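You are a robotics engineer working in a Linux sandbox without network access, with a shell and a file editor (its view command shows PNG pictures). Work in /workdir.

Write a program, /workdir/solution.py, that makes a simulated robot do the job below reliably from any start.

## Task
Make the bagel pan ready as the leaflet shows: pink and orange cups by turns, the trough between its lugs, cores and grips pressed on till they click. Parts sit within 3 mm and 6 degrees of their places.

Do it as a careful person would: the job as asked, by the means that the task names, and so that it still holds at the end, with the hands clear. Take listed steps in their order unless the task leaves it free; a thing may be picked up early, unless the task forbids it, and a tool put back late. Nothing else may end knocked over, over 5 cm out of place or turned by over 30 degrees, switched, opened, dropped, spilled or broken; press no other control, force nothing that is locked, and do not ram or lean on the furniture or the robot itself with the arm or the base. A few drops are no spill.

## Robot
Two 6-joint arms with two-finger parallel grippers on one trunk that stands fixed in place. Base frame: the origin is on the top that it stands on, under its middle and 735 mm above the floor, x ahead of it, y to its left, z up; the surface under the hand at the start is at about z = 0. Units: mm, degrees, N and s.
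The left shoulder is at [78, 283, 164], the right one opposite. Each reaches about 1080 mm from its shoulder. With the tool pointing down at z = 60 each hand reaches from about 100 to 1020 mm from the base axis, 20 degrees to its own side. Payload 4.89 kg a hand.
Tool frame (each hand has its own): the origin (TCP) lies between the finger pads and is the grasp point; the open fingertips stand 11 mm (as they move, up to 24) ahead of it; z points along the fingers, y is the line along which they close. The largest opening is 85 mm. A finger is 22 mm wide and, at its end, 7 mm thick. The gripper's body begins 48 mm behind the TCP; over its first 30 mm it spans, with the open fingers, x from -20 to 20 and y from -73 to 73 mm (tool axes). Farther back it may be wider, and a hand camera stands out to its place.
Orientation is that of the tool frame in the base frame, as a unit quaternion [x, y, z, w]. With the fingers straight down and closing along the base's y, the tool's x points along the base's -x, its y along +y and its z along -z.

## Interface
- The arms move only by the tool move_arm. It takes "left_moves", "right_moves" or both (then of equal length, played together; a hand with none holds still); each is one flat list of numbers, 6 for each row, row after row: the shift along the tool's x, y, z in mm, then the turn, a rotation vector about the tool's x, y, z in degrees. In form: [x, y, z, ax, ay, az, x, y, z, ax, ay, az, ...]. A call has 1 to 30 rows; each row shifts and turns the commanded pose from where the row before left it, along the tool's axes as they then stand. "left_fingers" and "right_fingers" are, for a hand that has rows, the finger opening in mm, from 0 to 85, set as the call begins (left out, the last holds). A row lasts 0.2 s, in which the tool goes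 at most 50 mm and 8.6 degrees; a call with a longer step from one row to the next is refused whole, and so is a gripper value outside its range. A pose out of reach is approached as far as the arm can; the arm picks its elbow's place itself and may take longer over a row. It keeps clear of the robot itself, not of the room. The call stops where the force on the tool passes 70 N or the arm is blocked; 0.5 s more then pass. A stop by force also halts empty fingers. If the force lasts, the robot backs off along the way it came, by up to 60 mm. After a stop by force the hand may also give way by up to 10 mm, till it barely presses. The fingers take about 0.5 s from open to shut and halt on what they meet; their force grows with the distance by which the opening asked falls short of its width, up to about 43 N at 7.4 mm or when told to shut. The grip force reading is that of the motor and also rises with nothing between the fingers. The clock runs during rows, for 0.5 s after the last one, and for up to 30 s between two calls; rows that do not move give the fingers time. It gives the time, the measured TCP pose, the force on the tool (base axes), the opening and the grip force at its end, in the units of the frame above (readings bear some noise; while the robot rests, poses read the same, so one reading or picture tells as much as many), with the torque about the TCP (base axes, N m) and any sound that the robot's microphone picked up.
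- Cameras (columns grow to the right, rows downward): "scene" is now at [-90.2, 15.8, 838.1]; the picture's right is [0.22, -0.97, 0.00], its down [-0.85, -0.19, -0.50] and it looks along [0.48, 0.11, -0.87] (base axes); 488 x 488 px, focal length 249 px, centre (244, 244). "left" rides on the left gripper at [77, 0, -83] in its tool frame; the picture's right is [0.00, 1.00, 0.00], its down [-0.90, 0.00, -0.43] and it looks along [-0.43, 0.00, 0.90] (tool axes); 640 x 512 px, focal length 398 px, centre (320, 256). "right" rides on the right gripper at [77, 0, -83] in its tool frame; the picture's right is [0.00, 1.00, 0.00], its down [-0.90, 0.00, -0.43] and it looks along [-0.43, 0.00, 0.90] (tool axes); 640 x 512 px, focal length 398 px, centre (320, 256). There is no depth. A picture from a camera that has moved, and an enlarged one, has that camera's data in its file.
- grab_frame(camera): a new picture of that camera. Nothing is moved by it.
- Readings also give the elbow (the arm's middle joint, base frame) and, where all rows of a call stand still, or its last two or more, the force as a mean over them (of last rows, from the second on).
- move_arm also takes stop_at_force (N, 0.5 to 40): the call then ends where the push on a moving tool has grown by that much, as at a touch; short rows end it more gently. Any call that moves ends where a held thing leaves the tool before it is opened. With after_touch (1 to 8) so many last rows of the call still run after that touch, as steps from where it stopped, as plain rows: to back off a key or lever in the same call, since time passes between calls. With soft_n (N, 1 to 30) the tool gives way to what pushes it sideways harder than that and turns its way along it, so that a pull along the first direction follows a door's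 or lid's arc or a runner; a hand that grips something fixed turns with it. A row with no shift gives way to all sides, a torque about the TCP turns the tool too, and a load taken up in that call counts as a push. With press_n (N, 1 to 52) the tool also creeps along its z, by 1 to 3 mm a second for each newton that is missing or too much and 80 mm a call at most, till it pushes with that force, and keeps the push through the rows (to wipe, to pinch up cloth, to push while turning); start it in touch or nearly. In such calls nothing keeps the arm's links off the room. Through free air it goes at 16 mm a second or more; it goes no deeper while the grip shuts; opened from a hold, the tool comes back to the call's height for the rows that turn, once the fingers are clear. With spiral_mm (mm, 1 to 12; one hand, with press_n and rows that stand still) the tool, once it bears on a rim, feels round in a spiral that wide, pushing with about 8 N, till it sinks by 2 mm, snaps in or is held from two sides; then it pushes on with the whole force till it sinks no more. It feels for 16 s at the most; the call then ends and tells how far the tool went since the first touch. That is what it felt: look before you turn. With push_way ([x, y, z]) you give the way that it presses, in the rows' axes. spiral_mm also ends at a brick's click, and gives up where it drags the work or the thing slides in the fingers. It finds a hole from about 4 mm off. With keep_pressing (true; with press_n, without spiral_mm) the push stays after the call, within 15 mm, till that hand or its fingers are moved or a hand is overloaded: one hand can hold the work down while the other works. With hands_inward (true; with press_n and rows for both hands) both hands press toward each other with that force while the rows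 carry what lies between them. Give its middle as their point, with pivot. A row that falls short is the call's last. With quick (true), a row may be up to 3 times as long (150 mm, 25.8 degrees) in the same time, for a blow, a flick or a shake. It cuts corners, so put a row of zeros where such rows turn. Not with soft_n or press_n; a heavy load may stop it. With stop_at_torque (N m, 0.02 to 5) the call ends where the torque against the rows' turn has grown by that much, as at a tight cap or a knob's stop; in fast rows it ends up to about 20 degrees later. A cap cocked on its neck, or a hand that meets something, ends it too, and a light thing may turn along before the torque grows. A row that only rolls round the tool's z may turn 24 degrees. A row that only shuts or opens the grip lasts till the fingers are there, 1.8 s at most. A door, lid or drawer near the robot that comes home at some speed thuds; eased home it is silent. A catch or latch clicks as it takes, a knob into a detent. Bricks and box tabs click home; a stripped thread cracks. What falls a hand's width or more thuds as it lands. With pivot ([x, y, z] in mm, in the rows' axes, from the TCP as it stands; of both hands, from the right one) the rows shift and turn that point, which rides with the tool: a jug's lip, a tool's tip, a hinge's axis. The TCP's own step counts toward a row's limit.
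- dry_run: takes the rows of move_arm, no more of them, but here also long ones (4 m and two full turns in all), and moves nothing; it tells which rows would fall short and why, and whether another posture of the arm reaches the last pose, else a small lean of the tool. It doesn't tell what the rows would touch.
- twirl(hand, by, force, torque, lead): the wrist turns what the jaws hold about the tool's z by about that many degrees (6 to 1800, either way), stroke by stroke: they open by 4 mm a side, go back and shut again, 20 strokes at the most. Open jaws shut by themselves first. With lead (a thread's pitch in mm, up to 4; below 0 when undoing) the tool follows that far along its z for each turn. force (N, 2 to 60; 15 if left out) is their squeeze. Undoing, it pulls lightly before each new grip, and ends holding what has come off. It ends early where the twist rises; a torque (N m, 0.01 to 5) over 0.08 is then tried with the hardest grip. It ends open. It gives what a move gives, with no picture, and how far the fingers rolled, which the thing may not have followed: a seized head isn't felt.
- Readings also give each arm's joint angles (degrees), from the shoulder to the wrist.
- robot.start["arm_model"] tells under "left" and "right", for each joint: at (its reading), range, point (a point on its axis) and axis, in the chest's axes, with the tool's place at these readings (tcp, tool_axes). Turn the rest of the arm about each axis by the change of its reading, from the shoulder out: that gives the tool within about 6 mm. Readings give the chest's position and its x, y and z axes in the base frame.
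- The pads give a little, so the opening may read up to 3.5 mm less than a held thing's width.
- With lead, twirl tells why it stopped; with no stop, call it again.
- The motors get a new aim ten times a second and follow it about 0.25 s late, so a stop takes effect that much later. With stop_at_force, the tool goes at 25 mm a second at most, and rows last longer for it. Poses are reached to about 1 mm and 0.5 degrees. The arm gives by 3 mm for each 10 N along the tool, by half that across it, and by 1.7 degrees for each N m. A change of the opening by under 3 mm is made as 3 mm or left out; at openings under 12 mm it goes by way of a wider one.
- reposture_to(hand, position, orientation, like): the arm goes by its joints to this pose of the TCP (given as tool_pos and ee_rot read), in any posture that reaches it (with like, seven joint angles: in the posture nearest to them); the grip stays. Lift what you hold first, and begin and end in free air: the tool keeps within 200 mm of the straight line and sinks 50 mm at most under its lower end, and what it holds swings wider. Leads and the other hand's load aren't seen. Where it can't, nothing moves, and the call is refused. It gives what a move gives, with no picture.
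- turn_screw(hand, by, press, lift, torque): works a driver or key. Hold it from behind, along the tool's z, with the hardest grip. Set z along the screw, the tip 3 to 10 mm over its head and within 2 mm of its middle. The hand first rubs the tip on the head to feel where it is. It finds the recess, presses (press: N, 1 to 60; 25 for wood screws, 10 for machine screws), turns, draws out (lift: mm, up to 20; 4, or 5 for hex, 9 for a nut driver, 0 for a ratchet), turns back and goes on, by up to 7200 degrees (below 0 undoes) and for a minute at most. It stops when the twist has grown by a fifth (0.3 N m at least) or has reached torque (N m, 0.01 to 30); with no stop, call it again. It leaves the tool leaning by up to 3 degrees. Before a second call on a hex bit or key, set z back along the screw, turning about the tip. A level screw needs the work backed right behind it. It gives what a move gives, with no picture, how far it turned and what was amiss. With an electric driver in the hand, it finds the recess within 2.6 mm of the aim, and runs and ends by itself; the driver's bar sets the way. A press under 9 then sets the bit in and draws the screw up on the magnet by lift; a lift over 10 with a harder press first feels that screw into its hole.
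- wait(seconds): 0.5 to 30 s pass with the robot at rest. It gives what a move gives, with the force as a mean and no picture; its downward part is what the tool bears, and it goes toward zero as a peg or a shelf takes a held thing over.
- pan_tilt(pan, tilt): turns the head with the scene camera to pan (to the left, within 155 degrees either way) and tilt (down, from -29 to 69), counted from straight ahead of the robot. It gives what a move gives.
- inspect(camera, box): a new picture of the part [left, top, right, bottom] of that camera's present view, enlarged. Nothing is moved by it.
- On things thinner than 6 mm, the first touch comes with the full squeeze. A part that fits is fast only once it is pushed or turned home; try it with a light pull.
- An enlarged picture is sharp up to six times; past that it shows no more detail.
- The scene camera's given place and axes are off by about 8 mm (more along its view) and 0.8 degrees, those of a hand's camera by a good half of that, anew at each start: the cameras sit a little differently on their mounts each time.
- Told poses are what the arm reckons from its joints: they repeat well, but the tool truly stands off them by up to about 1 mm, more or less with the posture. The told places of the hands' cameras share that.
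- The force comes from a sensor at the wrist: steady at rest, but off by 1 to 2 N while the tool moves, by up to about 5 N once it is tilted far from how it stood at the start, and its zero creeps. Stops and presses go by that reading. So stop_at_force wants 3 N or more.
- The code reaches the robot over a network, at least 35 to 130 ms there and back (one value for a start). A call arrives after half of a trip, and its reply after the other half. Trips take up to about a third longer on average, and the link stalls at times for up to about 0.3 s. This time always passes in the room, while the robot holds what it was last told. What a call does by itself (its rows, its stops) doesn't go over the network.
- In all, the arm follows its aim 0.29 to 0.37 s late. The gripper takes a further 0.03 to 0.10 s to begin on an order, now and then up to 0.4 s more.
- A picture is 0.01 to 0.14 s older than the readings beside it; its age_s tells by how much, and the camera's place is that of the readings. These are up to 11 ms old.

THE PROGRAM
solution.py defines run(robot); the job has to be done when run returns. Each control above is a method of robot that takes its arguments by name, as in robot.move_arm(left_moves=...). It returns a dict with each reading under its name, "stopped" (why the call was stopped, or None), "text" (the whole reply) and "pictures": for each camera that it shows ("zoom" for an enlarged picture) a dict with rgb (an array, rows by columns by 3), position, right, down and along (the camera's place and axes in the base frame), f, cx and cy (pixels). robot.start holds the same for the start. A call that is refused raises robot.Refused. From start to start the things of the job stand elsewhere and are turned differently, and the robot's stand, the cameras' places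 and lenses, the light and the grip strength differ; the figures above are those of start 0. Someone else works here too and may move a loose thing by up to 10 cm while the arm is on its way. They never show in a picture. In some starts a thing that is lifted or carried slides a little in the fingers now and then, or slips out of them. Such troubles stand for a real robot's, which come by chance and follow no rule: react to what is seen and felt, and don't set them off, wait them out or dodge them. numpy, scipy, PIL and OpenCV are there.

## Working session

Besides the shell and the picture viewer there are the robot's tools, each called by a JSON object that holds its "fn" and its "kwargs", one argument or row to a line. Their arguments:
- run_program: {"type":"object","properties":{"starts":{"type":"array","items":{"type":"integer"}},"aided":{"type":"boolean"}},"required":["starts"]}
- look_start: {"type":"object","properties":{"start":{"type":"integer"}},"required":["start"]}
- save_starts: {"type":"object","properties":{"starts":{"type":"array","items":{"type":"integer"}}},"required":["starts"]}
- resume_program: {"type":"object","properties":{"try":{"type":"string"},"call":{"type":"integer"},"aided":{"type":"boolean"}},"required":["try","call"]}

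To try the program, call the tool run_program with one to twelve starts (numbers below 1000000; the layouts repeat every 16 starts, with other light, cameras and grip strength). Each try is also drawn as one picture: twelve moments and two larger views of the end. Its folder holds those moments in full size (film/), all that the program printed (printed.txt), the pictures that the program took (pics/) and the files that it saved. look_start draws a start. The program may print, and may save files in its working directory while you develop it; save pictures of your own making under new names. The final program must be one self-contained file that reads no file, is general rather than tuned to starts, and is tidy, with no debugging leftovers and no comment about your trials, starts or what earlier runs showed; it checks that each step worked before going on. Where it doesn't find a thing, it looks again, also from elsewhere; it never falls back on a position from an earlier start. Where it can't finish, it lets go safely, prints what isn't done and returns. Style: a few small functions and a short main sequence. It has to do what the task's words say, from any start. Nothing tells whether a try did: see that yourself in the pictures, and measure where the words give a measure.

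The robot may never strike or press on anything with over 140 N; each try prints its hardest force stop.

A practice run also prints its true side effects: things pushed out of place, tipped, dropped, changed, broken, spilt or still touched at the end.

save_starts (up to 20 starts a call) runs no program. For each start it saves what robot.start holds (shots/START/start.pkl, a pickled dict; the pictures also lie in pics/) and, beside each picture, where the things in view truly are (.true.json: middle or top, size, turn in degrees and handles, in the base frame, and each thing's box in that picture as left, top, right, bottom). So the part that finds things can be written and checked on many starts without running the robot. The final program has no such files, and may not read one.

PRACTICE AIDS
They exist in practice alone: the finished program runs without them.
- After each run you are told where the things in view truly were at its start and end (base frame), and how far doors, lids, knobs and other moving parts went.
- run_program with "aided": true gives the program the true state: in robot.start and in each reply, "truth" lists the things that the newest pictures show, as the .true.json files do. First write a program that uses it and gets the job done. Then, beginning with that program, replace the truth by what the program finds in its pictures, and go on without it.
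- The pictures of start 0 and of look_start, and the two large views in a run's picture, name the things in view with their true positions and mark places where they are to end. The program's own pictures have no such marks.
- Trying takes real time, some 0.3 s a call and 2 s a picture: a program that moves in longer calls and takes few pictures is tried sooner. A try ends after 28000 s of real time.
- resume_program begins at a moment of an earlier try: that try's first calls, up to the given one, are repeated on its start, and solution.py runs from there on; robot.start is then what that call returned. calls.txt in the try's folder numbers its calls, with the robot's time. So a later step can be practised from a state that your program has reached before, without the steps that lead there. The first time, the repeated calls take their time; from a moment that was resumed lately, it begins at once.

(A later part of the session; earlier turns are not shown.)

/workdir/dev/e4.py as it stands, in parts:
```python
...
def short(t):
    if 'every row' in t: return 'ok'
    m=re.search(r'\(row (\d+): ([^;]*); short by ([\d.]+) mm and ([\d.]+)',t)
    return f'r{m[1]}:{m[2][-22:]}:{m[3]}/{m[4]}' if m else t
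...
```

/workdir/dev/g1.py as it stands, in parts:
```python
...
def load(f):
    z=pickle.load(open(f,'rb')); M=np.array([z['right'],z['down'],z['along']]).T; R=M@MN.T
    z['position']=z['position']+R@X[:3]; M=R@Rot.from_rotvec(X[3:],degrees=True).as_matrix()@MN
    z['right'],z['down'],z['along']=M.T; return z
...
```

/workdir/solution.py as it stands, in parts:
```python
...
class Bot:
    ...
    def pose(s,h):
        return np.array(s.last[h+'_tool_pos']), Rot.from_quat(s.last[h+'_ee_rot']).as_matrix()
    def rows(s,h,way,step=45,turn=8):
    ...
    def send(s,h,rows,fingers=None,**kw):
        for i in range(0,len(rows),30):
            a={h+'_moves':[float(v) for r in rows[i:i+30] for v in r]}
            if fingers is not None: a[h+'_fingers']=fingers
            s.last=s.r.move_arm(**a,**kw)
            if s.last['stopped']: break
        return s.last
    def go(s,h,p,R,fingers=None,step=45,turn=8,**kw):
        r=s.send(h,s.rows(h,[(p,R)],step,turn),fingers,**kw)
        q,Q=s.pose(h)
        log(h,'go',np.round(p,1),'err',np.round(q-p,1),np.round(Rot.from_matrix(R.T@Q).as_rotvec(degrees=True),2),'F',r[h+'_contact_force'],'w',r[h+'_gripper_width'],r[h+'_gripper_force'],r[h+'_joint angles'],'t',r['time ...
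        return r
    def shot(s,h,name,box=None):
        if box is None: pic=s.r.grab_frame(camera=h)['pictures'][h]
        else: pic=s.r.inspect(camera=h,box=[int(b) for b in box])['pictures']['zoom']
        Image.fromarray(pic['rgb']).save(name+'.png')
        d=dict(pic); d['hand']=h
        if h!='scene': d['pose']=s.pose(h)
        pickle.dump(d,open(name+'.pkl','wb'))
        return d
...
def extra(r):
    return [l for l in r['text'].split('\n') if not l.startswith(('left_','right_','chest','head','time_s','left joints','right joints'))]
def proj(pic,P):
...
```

```bash
mkdir -p /workdir/src; cd /workdir; cat > src/a_model.py <<'E'
"""Makes the bagel pan ready: trough, pink and orange cups by turns, cores, grips.

Lengths are in mm and angles in degrees. A pose is (x, y, z, yaw, pitch), of a tool or of the middle of a thing.
"""
from dataclasses import dataclass, field, replace

import cv2
import numpy as np
from scipy.ndimage import gaussian_filter1d, map_coordinates
from scipy.optimize import least_squares
from scipy.spatial.transform import Rotation


class Trouble(Exception):
    """A step did not work; the text says why."""


# ---------------------------------------------------------------- the things of the job

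UP = np.array([0.0, 0.0, 1.0])
PAN_FLOOR, PIN_TOP, TAB_TOP = 4.0, 24.0, 40.0
PINS = [(x, y) for x in (60, -60) for y in (88, 0, -88)]
TABS = [(0, 146.5), (0, -146.5)]
LEAFLET = (96.5, 210.0, 265.0)  # half depth, half width and height of the tent
CARRY = 54.0  # all that lies on the table or sits on the pan is lower than this


def ring(half_x, half_y, radius, z, steps=7):
    """Points round a level rectangle with rounded corners."""
    turn = (np.linspace(0, 1, steps) + np.arange(4)[:, None]) * np.pi / 2
    x = np.array([[1], [-1], [-1], [1]]) * (half_x - radius) + radius * np.cos(turn)
    y = np.array([[1], [1], [-1], [-1]]) * (half_y - radius) + radius * np.sin(turn)
    return np.column_stack([x.ravel(), y.ravel(), np.full(x.size, z)])


def lathe(*profile, steps=9):
    return np.vstack([ring(r, r, r, z, steps) for r, z in profile])


@dataclass(eq=False)
class Kind:
    name: str
    half: tuple  # half sizes; z is up when it is fitted
    outline: np.ndarray  # points whose hull is its silhouette
    hold: float  # height above its base at which the pads take it
    seats: list  # x, y, height of its base and yaw, in the pan's frame
    squeeze: float = 0.0  # opening asked for to hold it
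    clicks: bool = False

    @property
    def round(self):
        return self.half[0] == self.half[1]


CUP_OUTLINE = lathe((24.0, -12), (31.5, 10), (31.5, 12), steps=13)
TROUGH = Kind("trough", (14, 60, 12), ring(14, 60, 5, 12), 19, [(0, 0, PAN_FLOOR, 0)])
PINK = Kind("pink cup", (31.5, 31.5, 12), CUP_OUTLINE, 21, [(*p, PAN_FLOOR, 0) for p in PINS[1::2]], 54)
ORANGE = Kind("orange cup", (31.5, 31.5, 12), CUP_OUTLINE, 21, [(*p, PAN_FLOOR, 0) for p in PINS[::2]], 54)
CORE = Kind("core", (9.5, 9.5, 17), lathe((9.5, -17), (9.5, 0), (9, 11.3), (7.5, 15.1), (4.1, 17.1), steps=7),
            25, [(*p, 8.3, 0) for p in PINS], clicks=True)
GRIP = Kind("grip", (9, 31, 13),
            np.vstack([ring(5 + r, 27 + r, r, s * (9 + h), 4)
                       for r, h in ((4, 0), (3.5, 2), (2, 3.5), (0, 4)) for s in (1, -1)]),
            19, [(*p, 22, 90) for p in TABS], clicks=True)
KINDS = (TROUGH, PINK, ORANGE, CORE, GRIP)  # in the leaflet's order


def wrap(angle, period=360):
    return (angle + period / 2) % period - period / 2


def axes(poses):
    """The axes of a thing at these poses, as columns."""
    yaw, pitch = np.radians(poses[..., 3]), np.radians(poses[..., 4])
    x = np.stack([np.cos(yaw) * np.cos(pitch), np.sin(yaw) * np.cos(pitch), -np.sin(pitch)], -1)
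    y = np.stack([-np.sin(yaw), np.cos(yaw), 0 * yaw], -1)
    return np.stack([x, y, np.cross(x, y)], -1)


def tool_axes(poses):
    """The axes of a tool at these poses: pitch 0 points down, and more pitch lifts the camera's side."""
    return axes(poses) * [-1, 1, -1]


def placed(points, pose):
    return np.asarray(points) @ axes(pose).T + pose[:3]


def raised(poses, height):
    return poses + np.array([0, 0, height, 0, 0])


def block(pose, half_x, half_y, radius, bottom, top, taper=0.0):
    """An upright obstacle; with taper it narrows along its x as it rises."""
    return [pose[0], pose[1], pose[3], half_x, half_y, radius, bottom, top, taper]


@dataclass(eq=False)
class Thing:
    kind: Kind
    pose: np.ndarray  # pitch 0 is upright, 90 on its side, 180 upside down
    seat: tuple = None
    failures: int = 0

    @property
    def half(self):
        """Half sizes as it lies."""
        return self.kind.half[::-1] if self.pose[4] == 90 else self.kind.half

    def block(self):
        x, y, z = self.half
        return block(self.pose, x, y, x if x == y else 3, 0, self.pose[2] + z)


@dataclass
class Scene:
    """What is known to be on the table."""
    pan: np.ndarray = None
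    leaflet: np.ndarray = None
    things: list = field(default_factory=list)

    def seat_pose(self, kind, seat):
        x, y, base, yaw = seat
        return np.array([*placed([x, y, base + kind.half[2]], self.pan), self.pan[3] + yaw, 0])

    def loose(self, kind):
        return [t for t in self.things if t.kind is kind and not t.seat]

    def open_seats(self, kind):
        return [s for s in kind.seats if not any(t.kind is kind and t.seat == s for t in self.things)]

    def over_pan(self, point, margin=0.0):
        return self.pan is not None and (abs((point[:3] - self.pan[:3]) @ axes(self.pan))[:2]
                                         < np.array([104, 145]) + margin).all()

    def tall_blocks(self):
        """The head's mast, the leaflet and the walls behind and beside it."""
        blocks = [block(np.zeros(5), 54, 54, 54, 0, 44), block(np.zeros(5), 88, 27, 5, 85, 110)]
        if self.leaflet is not None:
            depth, width, height = LEAFLET
            x, y = self.leaflet[:2]
            blocks += [block(self.leaflet, depth + 4, width + 4, 0, 0, height + 4, depth / height),
                       block([x + 600, y, 0, 0], 500, 2000, 0, 0, 2000),
                       block([x, y + 1100, 0, 0], 2000, 500, 0, 0, 2000)]
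        return blocks

    def low_blocks(self, without=()):
        """The pan and the parts."""
        def on_pan(x, y):
            return [*placed([x, y, 0], self.pan), self.pan[3]]
        return ([block(self.pan, 104, 145, 18, 0, 12)]
                + [block(on_pan(*p), 3, 3, 3, 0, PIN_TOP) for p in PINS]
                + [block(on_pan(*p), 24, 2, 0, 0, TAB_TOP) for p in TABS]
                + [t.block() for t in self.things if t not in without])


# ---------------------------------------------------------------- the robot's shape

SIDE = {"left": 1, "right": -1}
OTHER = {"left": "right", "right": "left"}
PARKED = {hand: np.array([370.0, 370 * side, 300, 0, 0]) for hand, side in SIDE.items()}
POLE = np.array([[*p, 18] for p in np.linspace([8, 0, 50], [-90, 0, 830], 32)])
# Balls (x, y, z, radius) in the tool's frame; those of a finger count from its tip and its pad's face.
FINGER = np.array([[-7.5, 3.3, -4, 4.5], [7.5, 3.3, -4, 4.5], [0, 3.3, -4, 4.5], [-4, 6.5, -13, 8.5],
                   [4, 6.5, -13, 8.5], [-4, 6.5, -26, 8.5], [4, 6.5, -26, 8.5], [0, 15, -46, 21]])
HAND = np.array([[0, 50, -58, 25], [0, -50, -58, 25], [0, 22, -78, 30], [0, -22, -78, 30], [82, 0, -93, 24],
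                 [55, 0, -102, 20], [-43, 0, -90, 22], [-43, 0, -106, 22], [0, 0, -118, 45], [0, 0, -155, 45],
                 [0, 0, -195, 48], [0, 0, -250, 64]])


def fingertip(opening):
    """How far the fingertips stand ahead of the TCP."""
    return 24.3 - 0.957 * (57.15 - np.sqrt(57.15 ** 2 - max(opening / 2 - 5.1, 0) ** 2))


def hand_balls(opening):
    finger = FINGER + [0, opening / 2, fingertip(opening), 0]
    return np.vstack([finger, finger * [1, -1, 1, 1], HAND])


def in_base(balls, poses):
    centres = balls[:, :3] @ tool_axes(poses).transpose(0, 2, 1) + poses[:, None, :3]
    return np.concatenate([centres, np.broadcast_to(balls[:, 3:], (len(poses), len(balls), 1))], -1)


def chain(start, end, count, radius):
    centres = np.linspace(start, end, count, axis=1)
    return np.concatenate([centres, np.full((*centres.shape[:2], 1), radius)], -1)


def arm_balls(hand, poses):
    """Balls of the wrist, the forearm and the root of an arm at these tool poses, and how far its joints are
    from their limits."""
    side, tool = SIDE[hand], tool_axes(poses)
    base = np.broadcast_to([60.0, 420 * side, 164], (len(poses), 3))
    wrist = poses[:, :3] - 242 * tool[..., 2]
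    x, y, _ = (wrist - base).T
    heading = np.arctan2(y, x) + side * np.arcsin(np.minimum(134 / np.hypot(x, y), 1))
    ahead = np.column_stack([np.cos(heading), np.sin(heading), 0 * heading])
    inward = side * np.cross(ahead, UP)
    link = side * np.cross(inward, tool[..., 2])
    link /= np.linalg.norm(link, axis=1, keepdims=True)
    forearm = wrist - 100 * link - 127 * inward
    out, high = ((forearm - base) * ahead).sum(1), forearm[:, 2] - 164
    span = np.hypot(out, high)
    lift = np.arctan2(high, out) + np.arccos(np.clip((425 ** 2 + span ** 2 - 392 ** 2) / (850 * span), -1, 1))
    elbow = base + 425 * (np.cos(lift)[:, None] * ahead + np.sin(lift)[:, None] * UP)
    roll = np.degrees(np.arccos(np.clip(-(link * tool[..., 0]).sum(1), -1, 1)))
    slack = np.min([span - 175, 790 - span, out, 164 - roll, 160 - abs(np.degrees(heading))], 0)
    root = [chain(base - 130 * UP, base - 130 * UP, 1, 82), chain(base - 60 * UP, base, 2, 63),
            chain(base + 75 * inward, base + 145 * inward, 2, 63),
            chain(base + 138 * inward, elbow + 138 * inward, 8, 55)[:, 1:]]
    return (chain(wrist, wrist - 110 * link, 3, 50)[:, 1:],
            np.concatenate([chain(elbow, forearm, 7, 55), chain(forearm, forearm + 127 * inward, 3, 50)[:, 1:2]], 1),
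            np.concatenate(root, 1), slack)


def all_balls(hand, pose, opening=85):
    *arm, _ = arm_balls(hand, pose[None])
    return np.concatenate([in_base(hand_balls(opening), pose[None]), *arm], 1)[0]


def ball_gaps(balls, others):
    apart = balls[..., :, None, :3] - others[..., None, :, :3]
    return (np.linalg.norm(apart, axis=-1) - balls[..., :, None, 3] - others[..., None, :, 3]).min((-1, -2))


def block_gaps(balls, blocks):
    x, y, yaw, half_x, half_y, radius, bottom, top, taper = np.array(blocks, float).T
    dx, dy, z = balls[..., :1] - x, balls[..., 1:2] - y, balls[..., 2:3]
    cos, sin = np.cos(np.radians(yaw)), np.sin(np.radians(yaw))
    u = (abs(dx * cos + dy * sin) - half_x + radius + taper * np.minimum(z, top)) / np.hypot(1, taper)
    v = abs(dy * cos - dx * sin) - half_y + radius

    def outside(a, b):
        return np.hypot(np.maximum(a, 0), np.maximum(b, 0)) + np.minimum(np.maximum(a, b), 0)
    return (outside(outside(u, v) - radius, np.maximum(bottom - z, z - top)) - balls[..., 3:]).min((-1, -2))


def clearance(scene, hand, poses, balls, floor=CARRY - 4):
    """Room left at each tool pose, with these balls on the tool; below 0 the pose will not do."""
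    wrist, forearm, root, slack = arm_balls(hand, poses)
    end = np.concatenate([in_base(balls, poses), wrist], 1)
    moving = np.concatenate([end, forearm], 1)
    other = all_balls(OTHER[hand], PARKED[OTHER[hand]])
    return np.min([slack, (moving[..., 2] - moving[..., 3]).min(1) - floor, ball_gaps(end, root) - 20,
                   block_gaps(moving, scene.tall_blocks()), ball_gaps(moving, POLE) - 18,
                   ball_gaps(moving, other) - 25], 0)


def unwound(hand, poses):
    """The same poses, with each yaw in the range through which the wrist can roll."""
    x, y, _ = (poses[..., :3] - 242 * tool_axes(poses)[..., 2] - [60, 420 * SIDE[hand], 0]).T
    heading = np.degrees(np.arctan2(y, x) + SIDE[hand] * np.arcsin(np.minimum(134 / np.hypot(x, y), 1)))
    return np.concatenate([poses[..., :3], (heading + wrap(poses[..., 3] - heading))[..., None], poses[..., 4:]], -1)

E
cat > src/b_plan.py <<'E'

# ---------------------------------------------------------------- planning

YAWS = np.arange(-180.0, 180, 15)
PITCHES = (0, 10, -10, 20, -20, 30, -30, 40, 50)
TURNING_PITCHES = (-35, 55, -40, 50, -30, 60)


def line(start, end, step=45.0, turn=7.5):
    """Poses from start to end, evenly spaced."""
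    change = end - start
    count = max(np.linalg.norm(change[:3]) / step, np.linalg.norm(change[3:]) / turn, 1)
    return np.linspace(start, end, int(np.ceil(count)) + 1)


def length(start, end):
    return np.linalg.norm((end - start) * [1, 1, 1, 1.5, 2], axis=-1)


def routes(scene, hand, start, goal, balls):
    """Ways from start to goal that stay clear of everything, the short ones first."""
    least = min(0, clearance(scene, hand, np.array([start, goal]), balls).min()) - 1

    def free(a, b):
        return clearance(scene, hand, line(a, b, 15, 6), balls).min() >= least

    if free(start, goal):
        yield [goal]
    chance = np.random.default_rng(0)
    spread = chance.normal(size=(600, 5)) * [90, 90, 70, 35, 15] * chance.uniform(0.2, 1.6, (600, 1))
    spread[:, 2] = abs(spread[:, 2])
    vias = start + chance.uniform(0, 1, (600, 5)) * (goal - start) + spread
    vias = vias[(clearance(scene, hand, vias, balls) > 3) & (abs(vias[:, 4]) < 60)]
    leaving, arriving = [], []
    for via in vias[np.argsort(length(start, vias) + length(vias, goal))][:200]:
        leaves, arrives = free(start, via), free(via, goal)
        if leaves and arrives:
            yield [via, goal]
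        elif leaves:
            leaving.append(via)
            yield from ([via, b, goal] for b in arriving[:6] if free(via, b))
        elif arrives:
            arriving.append(via)
            yield from ([a, via, goal] for a in leaving[:6] if free(a, via))


@dataclass(eq=False)
class Grasp:
    hand: str
    thing: Thing
    pose: np.ndarray
    width: float
    cost: float = 0.0

    @property
    def middle(self):
        """The thing's middle in the tool's frame."""
        return (self.thing.pose[:3] - self.pose[:3]) @ tool_axes(self.pose)

    def balls(self):
        """The hand with the thing in it."""
        radius = min(self.thing.kind.half)
        grid = np.stack(np.meshgrid([-1, 1], [-1, 0, 1], [-1, 1]), -1).reshape(-1, 3)
        inner = np.unique(grid * (np.array(self.thing.kind.half) - radius), axis=0)
        centres = (placed(inner, self.thing.pose) - self.pose[:3]) @ tool_axes(self.pose)
        return np.vstack([hand_balls(self.width), np.column_stack([centres, np.full(len(centres), radius)])])


@dataclass(eq=False)
class Transfer:
    """One pick and place: onto a seat, or else onto the table."""
    grasp: Grasp
    release: np.ndarray  # of the tool
    target: np.ndarray  # of the thing
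    seat: tuple
    cost: float


def wide(width):
    """Opening with which the fingers come down on a thing."""
    return width + 13


def loosened(width):
    """Opening with which the fingers leave a thing."""
    return width + 7


def grasp_pose(thing, yaw, pitch, width):
    """Where the tool takes a thing. One that has to be turned over is held so that the fingers stay off the
    table after the turn as well."""
    pose = np.array([*thing.pose[:3], yaw, pitch])
    point = tool_axes(pose)[:, 2]
    lowest = 3 - 9 * point[2] + 11 * abs(np.sin(np.radians(pitch)))
    pose[2] += max(thing.kind.hold if thing.pose[4] != 90 else 0, lowest) - thing.half[2]
    if thing.pose[4] and abs(pitch) >= 30:
        pose[:2] -= point[:2] / np.linalg.norm(point[:2]) * (17.5 - thing.half[0])
    pose[:3] += point * (9 - fingertip(width))
    return pose


def landing_costs(scene, hand, poses, openings, rise, blocks):
    """How ill each pose suits for coming down on it from rise above; infinite where it will not do."""
    balls = np.vstack([hand_balls(opening) for opening in openings])
    room = clearance(scene, hand, poses, hand_balls(openings[0]), 0)
    costs, good = np.full(len(poses), np.inf), room > 0
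    if good.any():
        low = poses[good]
        near = block_gaps(in_base(balls, low), blocks)
        above = np.min([clearance(scene, hand, raised(low, rise * part), hand_balls(openings[0]), -50)
                        for part in (0, 0.5, 1)], 0)
        costs[good] = np.where((near > 0) & (above > 0), 4 * np.maximum(10 - near, 0) + np.maximum(25 - above, 0),
                               np.inf)
    return costs


def grasps(scene, hand, thing, turning):
    """All the ways in which a hand can take a thing, or those that can also turn it up by a quarter."""
    x, y, _ = thing.half
    if turning:
        ways = [(turn, pitch * sign, 2 * y) for turn, sign in ((0, 1), (180, 1)) for pitch in TURNING_PITCHES
                if thing.pose[4] == 180 or (pitch > 0) == (turn == 0)]
    elif x == y:
        ways = [(yaw - thing.pose[3], pitch, 2 * y) for yaw in YAWS for pitch in PITCHES]
    else:
        sides = [(0, 2 * y), (180, 2 * y)] + ([] if thing.kind.round else [(90, 2 * x), (-90, 2 * x)])
        ways = [(turn, pitch, width) for turn, width in sides for pitch in PITCHES]
    found = []
    for width in {w for *_, w in ways if w < 70}:
        poses = unwound(hand, np.array([grasp_pose(thing, thing.pose[3] + turn, pitch, width)
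                                        for turn, pitch, w in ways if w == width]))
        costs = landing_costs(scene, hand, poses, (wide(width), width), CARRY, scene.low_blocks([thing]))
        costs += (0 if turning else abs(poses[:, 4]) + 10 * (poses[:, 4] < 0)) + 15 * (width > 2 * min(x, y))
        costs += 0.05 * abs(poses[:, 3]) + 40 * (thing.pose[1] * SIDE[hand] < -100)
        found += [Grasp(hand, thing, pose, width, cost) for pose, cost in zip(poses, costs) if cost < np.inf]
    return sorted(found, key=lambda grasp: grasp.cost)


def transfer(scene, grasp, target, yaws, seat=None):
    """The best way to bring a grasped thing to a target with one of these yaws, or None."""
    thing, hand = grasp.thing, grasp.hand
    quarter = thing.pose[4] - target[4]
    pitch = grasp.pose[4] - quarter * np.sign(grasp.pose[4])
    poses = np.array([[0, 0, 0, grasp.pose[3] + yaw - thing.pose[3], pitch] for yaw in yaws])
    poses[:, :3] = target[:3] - tool_axes(poses) @ grasp.middle
    poses = unwound(hand, poses)
    around = [t for t in scene.things if t is thing or seat and t.seat and t.seat[:2] == seat[:2]]
    costs = landing_costs(scene, hand, poses, (loosened(grasp.width), grasp.width), CARRY - (seat[2] if seat else 0),
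                          scene.low_blocks(around))
    costs += 0.05 * abs(poses[:, 3]) + 0.05 * abs(poses[:, 3] - grasp.pose[3])
    best = np.argmin(costs)
    if costs[best] < np.inf:
        return Transfer(grasp, poses[best], np.array([*target[:3], yaws[best], target[4]]), seat,
                        grasp.cost + costs[best])
    return None


def varied(options, count):
    """The first few grasps, with no more than two of a sort."""
    sorts, kept = [], []
    for grasp in options:
        sort = (grasp.pose[4], grasp.width)
        if sorts.count(sort) < 2:
            sorts.append(sort)
            kept.append(grasp)
    return kept[:count]


def fittings(scene, hand, thing, seats):
    """Transfers of an upright thing straight onto one of these seats."""
    options = varied(grasps(scene, hand, thing, False), 12)
    for seat in seats:
        target = scene.seat_pose(thing.kind, seat)
        for grasp in options:
            yaws = YAWS if thing.kind.round else target[3] + np.array([0, 180])
            yield transfer(scene, grasp, target, yaws, seat)


def free_spots(scene, hand, thing):
    """Places on the table with room all round, in easy reach of the hand, the nearest first."""
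    spots = np.array([[x, y * SIDE[hand], 10, max(thing.kind.half)]
                      for x in range(170, 620, 25) for y in range(-100, 520, 25)], float)
    room = block_gaps(spots[:, None], scene.low_blocks([thing]))
    far = block_gaps(spots[:, None], scene.tall_blocks())
    reach = np.hypot(spots[:, 0] - 60, spots[:, 1] - 420 * SIDE[hand])
    costs = (np.linalg.norm(spots[:, :2] - thing.pose[:2], axis=1) + 8 * np.maximum(45 - room, 0)
             + 2 * np.maximum(290 - reach, 0) + 2 * np.maximum(100 - far, 0))
    kept = []
    for spot in spots[np.argsort(costs)][(np.minimum(room, far) > 20)[np.argsort(costs)], :2]:
        if all(np.linalg.norm(spot - other) > 60 for other in kept):
            kept.append(spot)
    return kept[:6]


def turnings(scene, hand, thing):
    """Transfers that turn a thing a quarter toward upright and set it on the table."""
    options = grasps(scene, hand, thing, True)[:4]
    for spot in free_spots(scene, hand, thing) if options else []:
        target = np.array([*spot, thing.half[0], 0, thing.pose[4] - 90])
        for grasp in options:
            move = transfer(scene, grasp, target, YAWS)
            if move:
                move.cost += 0.1 * np.linalg.norm(spot - thing.pose[:2])
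                yield move


def direct_transfers(scene, thing, seats):
    """Transfers that bring a thing one step nearer to its seat, the best first."""
    moves = []
    for hand in sorted(SIDE, key=lambda h: -SIDE[h] * thing.pose[1]):
        if not moves or min(move.cost for move in moves) > 60:
            moves += filter(None, turnings(scene, hand, thing) if thing.pose[4] else fittings(scene, hand, thing, seats))
    return sorted(moves, key=lambda move: move.cost)


def shifts(scene, thing, seats):
    """Transfers that put a thing down elsewhere, where a direct transfer can take it."""
    for hand in sorted(SIDE, key=lambda h: -SIDE[h] * thing.pose[1]):
        options = varied(grasps(scene, hand, thing, False), 3)
        for spot in free_spots(scene, hand, thing) if options else []:
            target = np.array([*spot, thing.half[2], 0, thing.pose[4]])
            for yaw in (0, 45, -45, 90, -90, 135, -135, 180):
                for move in filter(None, (transfer(scene, grasp, target, [yaw]) for grasp in options)):
                    after = replace(thing, pose=move.target)
                    if direct_transfers(replace(scene, things=[after if t is thing else t for t in scene.things]),
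                                        after, seats):
                        yield move
                    break

E
cat > dev/layouts.py <<'E'
import json
def layout(s):
    th={}
    for c in ['scene','left','right']:
        for t in json.load(open(f'/workdir/shots/{s}/pics/000_{c}.true.json'))['things']:
            th[(t['name'],tuple(t['centre']))]=t
    return list(th.values())
NAMES={'pink ring cup':PINK,'orange ring cup':ORANGE,'steam trough':TROUGH,'centre core':CORE,'handle grip':GRIP}
def scene_of(things):
    sc=Scene()
    for t in things:
        c=t['centre']
        if t['name']=='bagel pan': sc.pan=np.array([c[0],c[1],0,wrap(t['yaw']+90,180),0.])
        elif t['name']=='leaflet': sc.leaflet=np.array([c[0],c[1],0,wrap(t['yaw']+90,180),0.])
        else:
            k=NAMES[t['name']]; p=round(t['tilt']/90)*90
            sc.things.append(Thing(k,np.array([*c,t['yaw']+(90 if k is TROUGH else 0),p],float)))
    if sc.leaflet is None: sc.leaflet=np.array([620.,sc.pan[1],0,0,0])
    return sc
E
cat > dev/t_plan.py <<'E'
import sys,time
for f in ('src/a_model.py','src/b_plan.py','dev/layouts.py'): exec(open(f).read())
def above(m): return raised(m.grasp.pose,CARRY), raised(m.release,CARRY-(m.seat[2] if m.seat else 0))
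def simulate(sc,verbose=True):
    cur={h:PARKED[h] for h in SIDE}; out=[]; ok=True
    for kind in KINDS:
        n=0
        while sc.loose(kind) and n<14:
            n+=1; t0=time.time(); seats=sc.open_seats(kind); seats=sorted(seats,key=lambda s:-sc.seat_pose(kind,s)[0])[:1]
            best=None
            def workable(m):
                a,b=above(m); h=m.grasp.hand
                r1=next(routes(sc,h,cur[h],a,hand_balls(wide(m.grasp.width))),None)
                r2=r1 and next(routes(sc,h,a,b,m.grasp.balls()),None)
                m.r=(len(r1 or []),len(r2 or [])); return bool(r2)
            things=sorted(sc.loose(kind),key=lambda t:(t.pose[4],-np.hypot(t.pose[0]-60,abs(t.pose[1])-420)))
            for t in things:
                best=next((m for m in direct_transfers(sc,t,seats)[:6] if workable(m)),None)
                if best: break
            tag=''
            if not best:
                for t in things:
                    best=next((m for m in shifts(sc,t,seats) if workable(m)),None); tag='SHIFT'
                    if best: break
            if not best: print('  FAIL',kind.name,[t.pose for t in things],seats); ok=False; break
            g=best.grasp
            if verbose and (best.cost>45 or tag or max(best.r)>1): print(f'  {kind.name:10s} {g.hand:5s} {np.round(g.thing.pose)} pick {np.round(g.pose[3:])} w{g.width} -> {np.round(best.target[:2])} {np.round(best.release[3:])} cost {g.cost:.0f}/{best.cost:.0f} r{best.r} {tag} {time.time()-t0:.1f}s')
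            g.thing.pose=best.target; g.thing.seat=best.seat; cur[g.hand]=above(best)[1]; cur[OTHER[g.hand]]=PARKED[OTHER[g.hand]]
    return ok
if __name__=='__main__':
    np.set_printoptions(suppress=True)
    for s in map(int,sys.argv[1:]):
        t0=time.time(); print('start',s); simulate(scene_of(layout(s))); print('  time',round(time.time()-t0,1))
E
python dev/t_plan.py 0 1 2 3 11 12 2>&1 | tail -70
```

```text
start 0
  pink cup   left  [205. 333.  12. -88.   0.] pick [-30.  30.] w63.0 -> [266. 207.] [-17.  30.] cost 32/71 r(1, 1)  0.2s
  orange cup left  [558. 445.  12. -92.   0.] pick [-0.  0.] w63.0 -> [390.  33.] [2. 0.] cost 0/26 r(1, 2)  0.4s
  orange cup left  [292. 346.  12. 108.   0.] pick [-0. 10.] w63.0 -> [268. 119.] [-3. 10.] cost 14/46 r(1, 1)  0.2s
  core       right [ 212. -107.   10.  176.   90.] pick [ -4. -30.] w19.0 -> [ 220. -100.] [-15.  60.] cost 0/3 r(1, 2)  0.3s
  grip       right [ 565. -137.   13.  -69.    0.] pick [111. -20.] w62 -> [331. -26.] [ 91. -20.] cost 60/83 r(2, 2)  0.5s
  grip       right [ 575. -196.   13.  -99.    0.] pick [-99.  20.] w62 -> [325. 266.] [-89.  20.] cost 40/68 r(1, 2)  0.3s
  time 4.6
start 1
  trough     right [ 426. -295.   12.    8.    0.] pick [-82.   0.] w28 -> [327. -31.] [-85.   0.] cost 14/53 r(1, 1)  0.1s
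  orange cup left  [ 223.  305.   12. -104.    0.] pick [-30.  20.] w63.0 -> [267. -36.] [-16.  20.] cost 22/58 r(1, 1)  0.2s
  core       right [ 265. -380.   10.   -5.   90.] pick [-5. 55.] w19.0 -> [ 270. -375.] [-105.  -35.] cost 0/11 r(1, 2)  0.3s
  core       right [ 270. -375.   17. -105.    0.] pick [-0. 20.] w19.0 -> [387. -26.] [ 0. 20.] cost 20/34 r(2, 1)  0.3s
  core       right [ 215. -313.   10.  -34.   90.] pick [-34.  55.] w19.0 -> [ 245. -300.] [-75. -35.] cost 2/12 r(1, 2)  0.2s
  core       right [ 245. -300.   17.  -75.    0.] pick [ 0. 20.] w19.0 -> [379.  62.] [ 0. 20.] cost 20/34 r(2, 1)  0.3s
  grip       right [ 534. -353.    9.   58.   90.] pick [-32.   0.] w26 -> [ 520. -375.] [-135.    0.] cost 2/14 r(1, 1) SHIFT 0.3s
  grip       right [ 520. -375.    9.  -45.   90.] pick [135. -35.] w62 -> [ 520. -375.] [120.  55.] cost 42/49 r(1, 2)  0.3s
  time 3.8
start 2
  pink cup   left  [180. 229.  12. -83.   0.] pick [-15.  20.] w63.0 -> [136.  70.] [-7. 20.] cost 21/57 r(1, 1)  0.2s
  orange cup left  [ 525.  277.   12. -104.    0.] pick [60.  0.] w63.0 -> [334. -10.] [14.  0.] cost 15/44 r(2, 2)  1.2s
  orange cup left  [ 241.  367.   12. -101.    0.] pick [-15.  20.] w63.0 -> [161. -47.] [-4. 20.] cost 31/67 r(1, 1)  0.4s
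  grip       right [ 536. -299.   13.  -91.    0.] pick [-1.  0.] w18 -> [378.  60.] [-78.   0.] cost 15/40 r(1, 3)  0.2s
  grip       right [ 440. -208.    9.  161.   90.] pick [-19. -35.] w62 -> [ 370. -275.] [-15.  55.] cost 16/27 r(1, 2)  0.4s
  grip       left  [ 370. -275.   13.  165.    0.] pick [-195.   30.] w62 -> [92. -0.] [12. 30.] cost 102/151 r(1, 1)  0.1s
  time 3.4
start 3
  trough     right [ 264. -281.   12.   -7.    0.] pick [83. 10.] w28 -> [238.   3.] [92. 10.] cost 31/75 r(1, 1)  0.1s
  pink cup   left  [250. 325.  12. -99.   0.] pick [ 0. 20.] w63.0 -> [181. -87.] [-6. 20.] cost 20/56 r(1, 1)  0.2s
  pink cup   left  [  57.  247.   12. -102.    0.] pick [-90.  30.] w63.0 -> [175.  89.] [-78.  30.] cost 34/77 r(2, 1)  0.3s
  orange cup left  [175. 230.  12.  22.   0.] pick [-30.  20.] w63.0 -> [295.  93.] [-37.  20.] cost 22/59 r(1, 1)  0.2s
  orange cup left  [153. 329.  12. -85.   0.] pick [150. -30.] w63.0 -> [178.   1.] [-125.  -30.] cost 72/131 r(1, 3)  0.3s
  core       right [ 148. -262.   17. -102.    0.] pick [60. 20.] w19.0 -> [298.   5.] [42. 20.] cost 33/50 r(1, 1)  0.2s
  core       right [  41. -167.   10.  170.   90.] pick [-10. -35.] w19.0 -> [ 170. -275.] [ 0. 55.] cost 0/18 r(1, 2)  0.4s
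  core       right [ 170. -275.   17. -180.    0.] pick [60. 20.] w19.0 -> [295.  93.] [60. 20.] cost 33/50 r(1, 1)  0.2s
  core       right [ -4. -84.  10.  80.  90.] pick [ 80. -10.] w19.0 -> [ 320. -275.] [-45. -10.] cost 47/73 r(2, 2) SHIFT 0.6s
  core       right [ 320. -275.   10.  -45.   90.] pick [-45.  55.] w19.0 -> [ 320. -275.] [-90. -35.] cost 2/9 r(1, 2)  0.3s
  grip       right [ 442. -213.   13.  -58.    0.] pick [122. -20.] w62 -> [ 243. -143.] [-88. -20.] cost 72/104 r(2, 1)  0.1s
  grip       left  [ 268. -181.   13. -106.    0.] pick [-106.   20.] w62 -> [233. 149.] [-88.  20.] cost 102/124 r(1, 1)  0.1s
  time 4.1
start 11
  trough     right [ 298. -355.   12.   -6.    0.] pick [84. 30.] w28 -> [ 345. -400.] [90. 30.] cost 34/39 r(1, 1) SHIFT 0.2s
  trough     right [ 345. -400.   12.    0.    0.] pick [90.  0.] w28 -> [200. -46.] [90.  0.] cost 16/54 r(1, 1)  0.1s
  pink cup   left  [ 172.  178.   12. -114.    0.] pick [-15.  10.] w63.0 -> [140.  42.] [-21.  10.] cost 11/49 r(1, 1)  0.2s
  pink cup   left  [289. 284.  12. -97.   0.] pick [ 0. 10.] w63.0 -> [ 140. -134.] [22. 10.] cost 10/56 r(1, 1)  0.2s
  orange cup left  [190. 305.  12. -65.   0.] pick [-45.  30.] w63.0 -> [140. -46.] [-40.  30.] cost 32/73 r(1, 1)  0.2s
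  core       right [  68. -202.   10.  -94.   90.] pick [86. 20.] w19.0 -> [ 270. -250.] [-45.  20.] cost 28/37 r(1, 1) SHIFT 0.1s
  core       left  [ 270. -250.   10.  135.   90.] pick [-45. -30.] w19.0 -> [370. -25.] [-105.   60.] cost 66/99 r(1, 2)  0.2s
  grip       right [ 415. -285.    9.   16.   90.] pick [-74.   0.] w26 -> [ 420. -350.] [-135.    0.] cost 4/14 r(1, 1) SHIFT 0.3s
  grip       right [ 420. -350.    9.  -45.   90.] pick [-45.  50.] w62 -> [ 420. -350.] [-60. -40.] cost 28/32 r(1, 2)  0.4s
  time 3.3
start 12
  pink cup   left  [301. 395.  12. -98.   0.] pick [ 0. 10.] w63.0 -> [158.  -7.] [38. 10.] cost 15/56 r(1, 1)  0.2s
  orange cup left  [218. 286.  12. -99.   0.] pick [-75.  20.] w63.0 -> [272. 173.] [-66.  20.] cost 35/74 r(1, 1)  0.3s
  orange cup left  [ 191.  392.   12. -105.    0.] pick [180. -30.] w63.0 -> [155.  81.] [-135.  -30.] cost 70/131 r(1, 3)  0.6s
  core       right [ 131. -167.   10.  -53.   90.] pick [127.  10.] w19.0 -> [ 170. -150.] [135.  10.] cost 23/30 r(1, 1) SHIFT 0.4s
  core       right [ 170. -150.   10.  -45.   90.] pick [-45.  55.] w19.0 -> [ 245. -150.] [-45. -35.] cost 5/15 r(1, 2)  0.5s
  core       right [ 139. -252.   10. -116.   90.] pick [64. 30.] w19.0 -> [ 170. -150.] [135.  30.] cost 33/61 r(1, 1) SHIFT 0.3s
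  core       right [ 170. -150.   10.  -45.   90.] pick [-45.  55.] w19.0 -> [ 245. -150.] [-45. -35.] cost 5/15 r(1, 2)  0.4s
  core       left  [ 245. -150.   17.  -45.    0.] pick [ 0. 10.] w19.0 -> [152. 169.] [ 0. 10.] cost 50/65 r(1, 1)  0.5s
  grip       right [ 481. -168.   13. -114.    0.] pick [-24.  10.] w18 -> [220. -63.] [ 2. 10.] cost 32/51 r(1, 2)  0.2s
  grip       left  [ 397. -216.   13.  -98.    0.] pick [-188.   20.] w18 -> [210. 229.] [ 2. 20.] cost 78/106 r(1, 1)  0.1s
  time 5.7
```

```bash
cd /workdir; cat > /tmp/d.py <<'E'
exec(open('dev/t_plan.py').read().split("if __name__")[0])
np.set_printoptions(suppress=True,linewidth=200)
sc=scene_of(layout(3)); t=[t for t in sc.things if t.pose[0]==153][0]; sc.things=[t]
hand='left'
for pitch in (30,40,50):
    poses=np.array([grasp_pose(t,y,pitch,63) for y in (-90,-75,-60,-45,-30,-15,0)])
    balls=hand_balls(76)
    wrist, forearm, root, slack = arm_balls(hand, poses)
    end = np.concatenate([in_base(balls, poses), wrist], 1); moving = np.concatenate([end, forearm], 1)
    apart=end[:,:,None,:3]-root[:,None,:,:3]; G=np.linalg.norm(apart,axis=-1)-end[:,:,None,3]-root[:,None,:,3]
    print(pitch,slack.round(),(moving[..., 2] - moving[..., 3]).min(1).round(),(ball_gaps(end, root) - 20).round(),[np.unravel_index(g.argmin(),g.shape) for g in G][3],block_gaps(moving, sc.tall_blocks()).round(), block_gaps(moving, sc.low_blocks([t])).round())
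    print('   up',clearance(sc,hand,raised(poses,54),balls).round())
for g in grasps(sc,hand,t,False)[:8]: print(g.pose.round(),round(g.cost),[ (m and round(m.cost)) for m in [transfer(sc,g,sc.seat_pose(ORANGE,s),YAWS,s) for s in ORANGE.seats]])
E
python /tmp/d.py
```

```text
30 [-32. -17.  -6.  -1.   0.  -3. -11.] [12. 12. 12. 12. 12. 12. 12.] [ -7.   2.   3. -10. -23. -35. -45.] (np.int64(20), np.int64(3)) [ 77.  98. 117. 134. 117. 109. 116.] [ 94.  88.  91. 103. 110. 108. 110.]
   up [ -1.   7.   9.  -3. -15. -25. -34.]
40 [-1. 17. 29. 34. 34. 29. 19.] [11. 11. 11. 11. 11. 11. 11.] [ -7.   2.  13.  13.   2.  -9. -22.] (np.int64(20), np.int64(3)) [115. 130. 135. 103.  78.  66.  77.] [ 78.  68.  73.  88. 101. 101. 108.]
   up [  2.  11.  15.  15.   9.  -1. -13.]
50 [32. 51. 63. 68. 68. 61. 49.] [10. 10. 10. 10. 10. 10. 10.] [-6.  3. 13. 24. 14.  4. -6.] (np.int64(9), np.int64(0)) [ 82. 116. 109.  71.  41.  25.  44.] [ 62.  53.  59.  76.  93.  96. 106.]
   up [ 3. 12. 14. 14. 14. 13.  4.]
[158. 324.  27. -45.  50.] 53 [None, None, None]
[157. 325.  28. -45.  40.] 54 [None, None, None]
[156. 324.  28. -60.  40.] 55 [None, None, None]
[159. 326.  27. -30.  50.] 62 [None, None, None]
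[158. 326.  28. -30.  40.] 64 [None, None, None]
[156. 323.  27. -60.  50.] 65 [None, None, None]
[155. 323.  28. -75.  40.] 67 [None, None, None]
[160. 327.  27. -15.  50.] 72 [None, None, None]
```

```bash
cd /workdir; python - <<'E'
s=open('src/a_model.py').read()
s=s.replace("""        return ([block(self.pan, 104, 145, 18, 0, 12)]
""","""        return ([block(self.pan, 104, 145, 18, 0, PAN_FLOOR)]
                + [block(on_pan(100 * side, 0), 5, 140, 5, 0, RIM_TOP) for side in (1, -1)]
                + [block(on_pan(0, 141 * side), 99, 5, 5, 0, RIM_TOP) for side in (1, -1)]
""").replace("PAN_FLOOR, PIN_TOP, TAB_TOP = 4.0, 24.0, 40.0","PAN_FLOOR, RIM_TOP, PIN_TOP, TAB_TOP = 4.0, 12.0, 24.0, 40.0")
open('src/a_model.py','w').write(s)
s=open('src/b_plan.py').read()
s=s.replace("""        ways = [(turn, pitch * sign, 2 * y) for turn, sign in ((0, 1), (180, 1)) for pitch in TURNING_PITCHES
                if thing.pose[4] == 180 or (pitch > 0) == (turn == 0)]
""","""        ways = [(180 * (pitch < 0), pitch, 2 * y) for pitch in TURNING_PITCHES]
""")
open('src/b_plan.py','w').write(s)
E
python dev/t_plan.py 3 4 5 6 7 8 9 10 12 13 14 15 2>&1 | awk '/start|FAIL|SHIFT/ || /cost [0-9]+\/(9|1[0-9])[0-9]/'
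```

```text
start 3
  core       right [ -4. -84.  10.  80.  90.] pick [ 80. -10.] w19.0 -> [ 320. -275.] [-45. -10.] cost 47/73 r(2, 2) SHIFT 0.8s
  grip       right [ 442. -213.   13.  -58.    0.] pick [122. -20.] w62 -> [ 243. -143.] [-88. -20.] cost 72/104 r(2, 1)  0.1s
  grip       left  [ 268. -181.   13. -106.    0.] pick [-106.   20.] w62 -> [233. 149.] [-88.  20.] cost 102/124 r(1, 1)  0.1s
start 4
  FAIL core [array([ 361., -128.,   10.,    8.,   90.])] [(60, 0, 8.3, 0)]
start 5
start 6
start 7
  grip       right [ 572. -194.    9.  -13.   90.] pick [77.  0.] w26 -> [ 570. -250.] [-0.  0.] cost 21/25 r(1, 1) SHIFT 0.4s
start 8
start 9
start 10
start 12
  core       right [ 131. -167.   10.  -53.   90.] pick [127.  10.] w19.0 -> [ 170. -150.] [135.  10.] cost 23/30 r(1, 1) SHIFT 0.3s
  core       right [ 139. -252.   10. -116.   90.] pick [64. 30.] w19.0 -> [ 170. -150.] [135.  30.] cost 33/61 r(1, 1) SHIFT 0.3s
  grip       left  [ 397. -216.   13.  -98.    0.] pick [-188.   20.] w18 -> [210. 229.] [ 2. 20.] cost 78/106 r(1, 1)  0.1s
start 13
start 14
start 15
```

```bash
cd /workdir; python - <<'E'
s=open('src/a_model.py').read()
s=s.replace("""[4, 6.5, -26, 8.5], [0, 15, -46, 21]])""","""[4, 6.5, -26, 8.5], [-5, 19, -49, 14],
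                   [5, 19, -49, 14], [-8, 6, -50, 14], [8, 6, -50, 14]])""")
open('src/a_model.py','w').write(s)
s=open('src/b_plan.py').read()
s=s.replace("""        sides = [(0, 2 * y), (180, 2 * y)] + ([] if thing.kind.round else [(90, 2 * x), (-90, 2 * x)])
        ways = [(turn, pitch, width) for turn, width in sides for pitch in PITCHES]
""","""        ways = [(turn, pitch, 2 * (x if turn % 180 else y)) for turn in (0, 90, 180, 270) for pitch in PITCHES]
""").replace("return width + 13","return width + 11")
s=s.replace("""    if thing.pose[4] and abs(pitch) >= 30:
""","""    if turning:
""").replace("def grasp_pose(thing, yaw, pitch, width):","def grasp_pose(thing, yaw, pitch, width, turning):").replace("thing.pose[3] + turn, pitch, width)","thing.pose[3] + turn, pitch, width, turning)")
s+='''
def viewpoints(scene, hand, point, distance, yaws=YAWS, pitches=(25, 10, 40, 0)):
    """Tool poses from which the hand's camera has this point in view above the fingers, the best first."""
    poses = np.array([[0, 0, 0, yaw, pitch] for yaw in yaws for pitch in pitches], float)
    liking = np.array([0.1 * abs(yaw - yaws[0]) + 5 * rank for yaw in yaws for rank in range(len(pitches))])
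    poses[:, :3] = point - tool_axes(poses) @ (CAMERA + distance * SIGHT)
    poses = unwound(hand, poses)
    room = clearance(scene, hand, poses, hand_balls(85))
    return [poses[i] for i in np.argsort(liking + np.maximum(20 - room, 0)) if room[i] > 0]

'''
s=s.replace("TURNING_PITCHES = (","CAMERA, SIGHT = np.array([77, 0, -83]), np.array([-0.31, 0, 0.95])  # in the tool's frame\nTURNING_PITCHES = (").replace("YAWS = np.arange(-180.0, 180, 15)","YAWS = wrap(np.arange(0.0, 360, 15))")
open('src/b_plan.py','w').write(s)
E
cat > src/d_arms.py <<'E'

# ---------------------------------------------------------------- moving

STILL = [0.0] * 6


class Arms:
    """Moves the hands and keeps track of the poses that they were told."""

    def __init__(self, robot, scene):
        self.robot, self.scene, self.reading = robot, scene, robot.start
        self.told = {hand: self.measured(hand) for hand in SIDE}
        self.mounts = {hand: told_mount(robot.start["pictures"][hand], self.told[hand][0]) for hand in SIDE}

    def measured(self, hand):
        return (np.array(self.reading[hand + "_tool_pos"], float),
                Rotation.from_quat(self.reading[hand + "_ee_rot"]).as_matrix())

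    def pose(self, hand):
        position, tool = self.told[hand]
        yaw, pitch = np.degrees(np.arctan2([-tool[0, 1], tool[2, 0]], [tool[1, 1], -tool[2, 2]]))
        return unwound(hand, np.array([*position, yaw, pitch]))

    def opening(self, hand):
        return self.reading[hand + "_gripper_width"]

    def rows(self, hand, poses):
        (position, tool), rows = self.told[hand], []
        for pose in poses:
            turn = Rotation.from_matrix(tool.T @ tool_axes(pose)).as_rotvec(degrees=True)
            rows.append([*map(float, (pose[:3] - position) @ tool), *map(float, turn)])
            position, tool = pose[:3], tool_axes(pose)
        return rows

    def path(self, hand, waypoints, step, turn):
        corners = [self.pose(hand), *waypoints]
        return np.vstack([line(a, b, step, turn)[1:] for a, b in zip(corners, corners[1:])])

    def can_follow(self, hand, waypoints):
        """Asks the robot whether the arm gets through these waypoints."""
        path = next(p for p in (self.path(hand, waypoints, 50 * k, 15 * k) for k in (1, 1.5, 2, 3, 6)) if len(p) <= 30)
        try:
            return "fall short" not in self.robot.dry_run(**{hand + "_moves": sum(self.rows(hand, path), [])})["text"]
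        except self.robot.Refused:
            return False

    def play(self, hand, rows, fingers=None, **options):
        if fingers is not None:
            options[hand + "_fingers"] = float(fingers)
        self.reading = self.robot.move_arm(**{hand + "_moves": sum(rows, [])}, **options)
        return self.reading["stopped"]

    def follow(self, hand, waypoints, fingers=None, step=40.0, **options):
        """Goes through the waypoints; tells why it stopped short, if it did."""
        path = self.path(hand, waypoints, step, 7.5)
        rows = self.rows(hand, path) + [STILL]
        for first in range(0, len(rows), 30):
            if self.play(hand, rows[first:first + 30], fingers, **options):
                self.told[hand] = self.measured(hand)
                return self.reading["stopped"]
        position, tool = self.measured(hand)
        miss = position - path[-1, :3]
        twist = Rotation.from_matrix(tool_axes(path[-1]).T @ tool).as_rotvec()
        trust = 1.0 if np.linalg.norm(miss) > 2 or np.linalg.norm(twist) > 0.02 else 0.3
        self.told[hand] = (path[-1, :3] + trust * miss,
                           tool_axes(path[-1]) @ Rotation.from_rotvec(trust * twist).as_matrix())
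        return "the arm fell short" if np.linalg.norm(miss) > 8 else None

    def go(self, hand, waypoints, fingers=None, **options):
        stopped = self.follow(hand, waypoints, fingers, **options)
        if stopped:
            raise Trouble(stopped)

    def lower(self, hand, pose, force, step=3.0):
        """Feels its way to a pose; tells whether it met something first."""
        return bool(self.follow(hand, [pose], step=step, stop_at_force=force))

    def set_fingers(self, hand, opening):
        self.play(hand, [STILL] * 3, opening)

    def lift(self, hand, height):
        self.follow(hand, [raised(self.pose(hand), max(height - self.pose(hand)[2], 0))], step=20.0)

    def find_route(self, hand, goal, balls, then=()):
        """A clear way to the goal that the arm can follow, and on through the waypoints then; or None."""
        other = OTHER[hand]
        if length(self.pose(other), PARKED[other]) > 20:
            self.go(other, self.first_route(other, PARKED[other], hand_balls(85)) or [PARKED[other]], 85)
        return self.first_route(hand, goal, balls, then)

    def first_route(self, hand, goal, balls, then=()):
        for _, route in zip(range(4), routes(self.scene, hand, self.pose(hand), goal, balls)):
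            if self.can_follow(hand, [*route, *then]):
                return route
        return None

    def travel(self, hand, goals):
        """Takes the open hand to the first of these poses that it can get to; tells whether it did."""
        for goal in goals[:4]:
            route = self.find_route(hand, goal, hand_balls(85))
            if route:
                self.go(hand, route, 85)
                return True
        return False

    def look(self, hand):
        shot = self.robot.grab_frame(camera=hand)["pictures"][hand]
        screens = [all_balls(h, self.pose(h), self.opening(h)) for h in (hand, OTHER[hand])]
        return Picture(shot, self.measured(hand)[0], self.mounts[hand], np.vstack([*screens, POLE]))

E
cat > dev/proxy.py <<'E'

import pickle as _pk, time as _time
from PIL import Image as _Im
np.set_printoptions(suppress=True, precision=2, linewidth=200)
_LOG = open('log.txt', 'w')
def log(*a): print(*a, file=_LOG, flush=True)
class _Proxy:
    def __init__(s, robot): s._r = robot; s.start = robot.start; s.Refused = robot.Refused; s.n = 0; s.truth = robot.start.get('truth'); s.last = robot.start
    def __getattr__(s, name):
        f = getattr(s._r, name)
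        def call(**kw):
            s.n += 1
            try: r = f(**kw)
            except Exception as e: log(s.n, name, 'EXC', e); raise
            if r.get('truth') is not None and r.get('pictures'): s.truth = r['truth']
            if name == 'dry_run':
                if 'every row' not in r['text']: log(s.n, 'dry', r['text'][:260].replace('\n', ' | '))
            elif name == 'move_arm':
                s.last = r
                h = 'left' if 'left_moves' in kw else 'right'
                ex = [l[:150] for l in r['text'].split('\n') if l and not l.startswith(('left_', 'right_', 'chest', 'head', 'time_s', 'left joints', 'right joints', 'truth'))]
                log(s.n, f"t{r['time_s']} {h} n{len(kw[h + '_moves']) // 6}", {k: v for k, v in kw.items() if 'moves' not in k}, r[h + '_tool_pos'], 'F', r[h + '_contact_force'], 'w', r[h + '_gripper_width'], r[h + '_gripper_force'], *ex)
            return r
        return call
_look = Arms.look
def _look2(self, hand):
    p = _look(self, hand); r = self.robot
    _Im.fromarray(p.shot['rgb']).save(f'p{r.n:03d}.png')
    _pk.dump(dict(shot={k: v for k, v in p.shot.items() if k != 'rgb'}, hand=hand, measured=self.measured(hand), mount=self.mounts[hand], screens=p.screens, truth=r.truth,
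                  poses={h: self.pose(h) for h in SIDE}, opening=self.opening(hand), pan=self.scene.pan, leaflet=self.scene.leaflet,
                  things=[(t.kind.name, t.pose, t.seat) for t in self.scene.things]), open(f'p{r.n:03d}.pkl', 'wb'))
    log(r.n, 'look', hand, self.pose(hand))
    return p
Arms.look = _look2
_run = run
def run(robot):
    t = _time.time(); _run(_Proxy(robot)); log('real', round(_time.time() - t), 'cpu', round(_time.process_time()))
E
cat > dev/collect.py <<'E'
def told_mount(shot, position):
    basis = np.array([shot["right"], shot["down"], shot["along"]])
    return np.array([*(basis @ (shot["position"] - position)), 0, 0, 0])
class Picture:
    def __init__(s, shot, position, mount, screens): s.shot, s.screens = shot, screens
def run(robot):
    scene = Scene(); arms = Arms(robot, scene)
    for hand in SIDE: arms.lift(hand, 390)
    for hand in SIDE: arms.go(hand, [np.array([*PARKED[hand][:2], 390, 0, 0]), PARKED[hand]])
    def note():
        for t in robot.truth:
            c = t['centre']
            if t['name']=='bagel pan': scene.pan=np.array([c[0],c[1],0,wrap(t['yaw']+90,180),0.])
            elif t['name']=='leaflet': scene.leaflet=np.array([c[0],c[1],0,wrap(t['yaw']+90,180),0.])
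    note()
    for hand in ('left','right'):
        s = SIDE[hand]
        for pose in ([340, 230*s, 400, 0, -10], [270, 210*s, 340, 0, 30]):
            log('direct', arms.travel(hand, [np.array(pose, float)])); arms.look(hand); note()
        for p in ([250, 430*s, 0], [60, 170*s, 0]):
            log('view', arms.travel(hand, viewpoints(scene, hand, np.array(p), 380))); arms.look(hand); note()
        for yaw, pitches in ((0, (25, 10, 0)), (-80, (10, 0, 25)), (80, (10, 0, 25)), (0, (-10, 0))):
            log('cal', arms.travel(hand, viewpoints(scene, hand, scene.pan[:3] + [0,0,24], 270, yaw + np.array([0, 15, -15, 30, -30]), pitches))); arms.look(hand)
E
cat src/a_model.py src/b_plan.py src/d_arms.py dev/collect.py dev/proxy.py > solution.py; python dev/t_plan.py 4 | tail -3
```

```text
  core       left  [ 361. -128.   10.    8.   90.] pick [-172.  -30.] w19.0 -> [ 470. -100.] [-135.   60.] cost 70/90 r(1, 2)  0.3s
  grip       right [ 589. -175.   13. -115.    0.] pick [ 65. -20.] w62 -> [347. -80.] [100. -20.] cost 63/87 r(2, 1)  0.3s
  time 4.1
```

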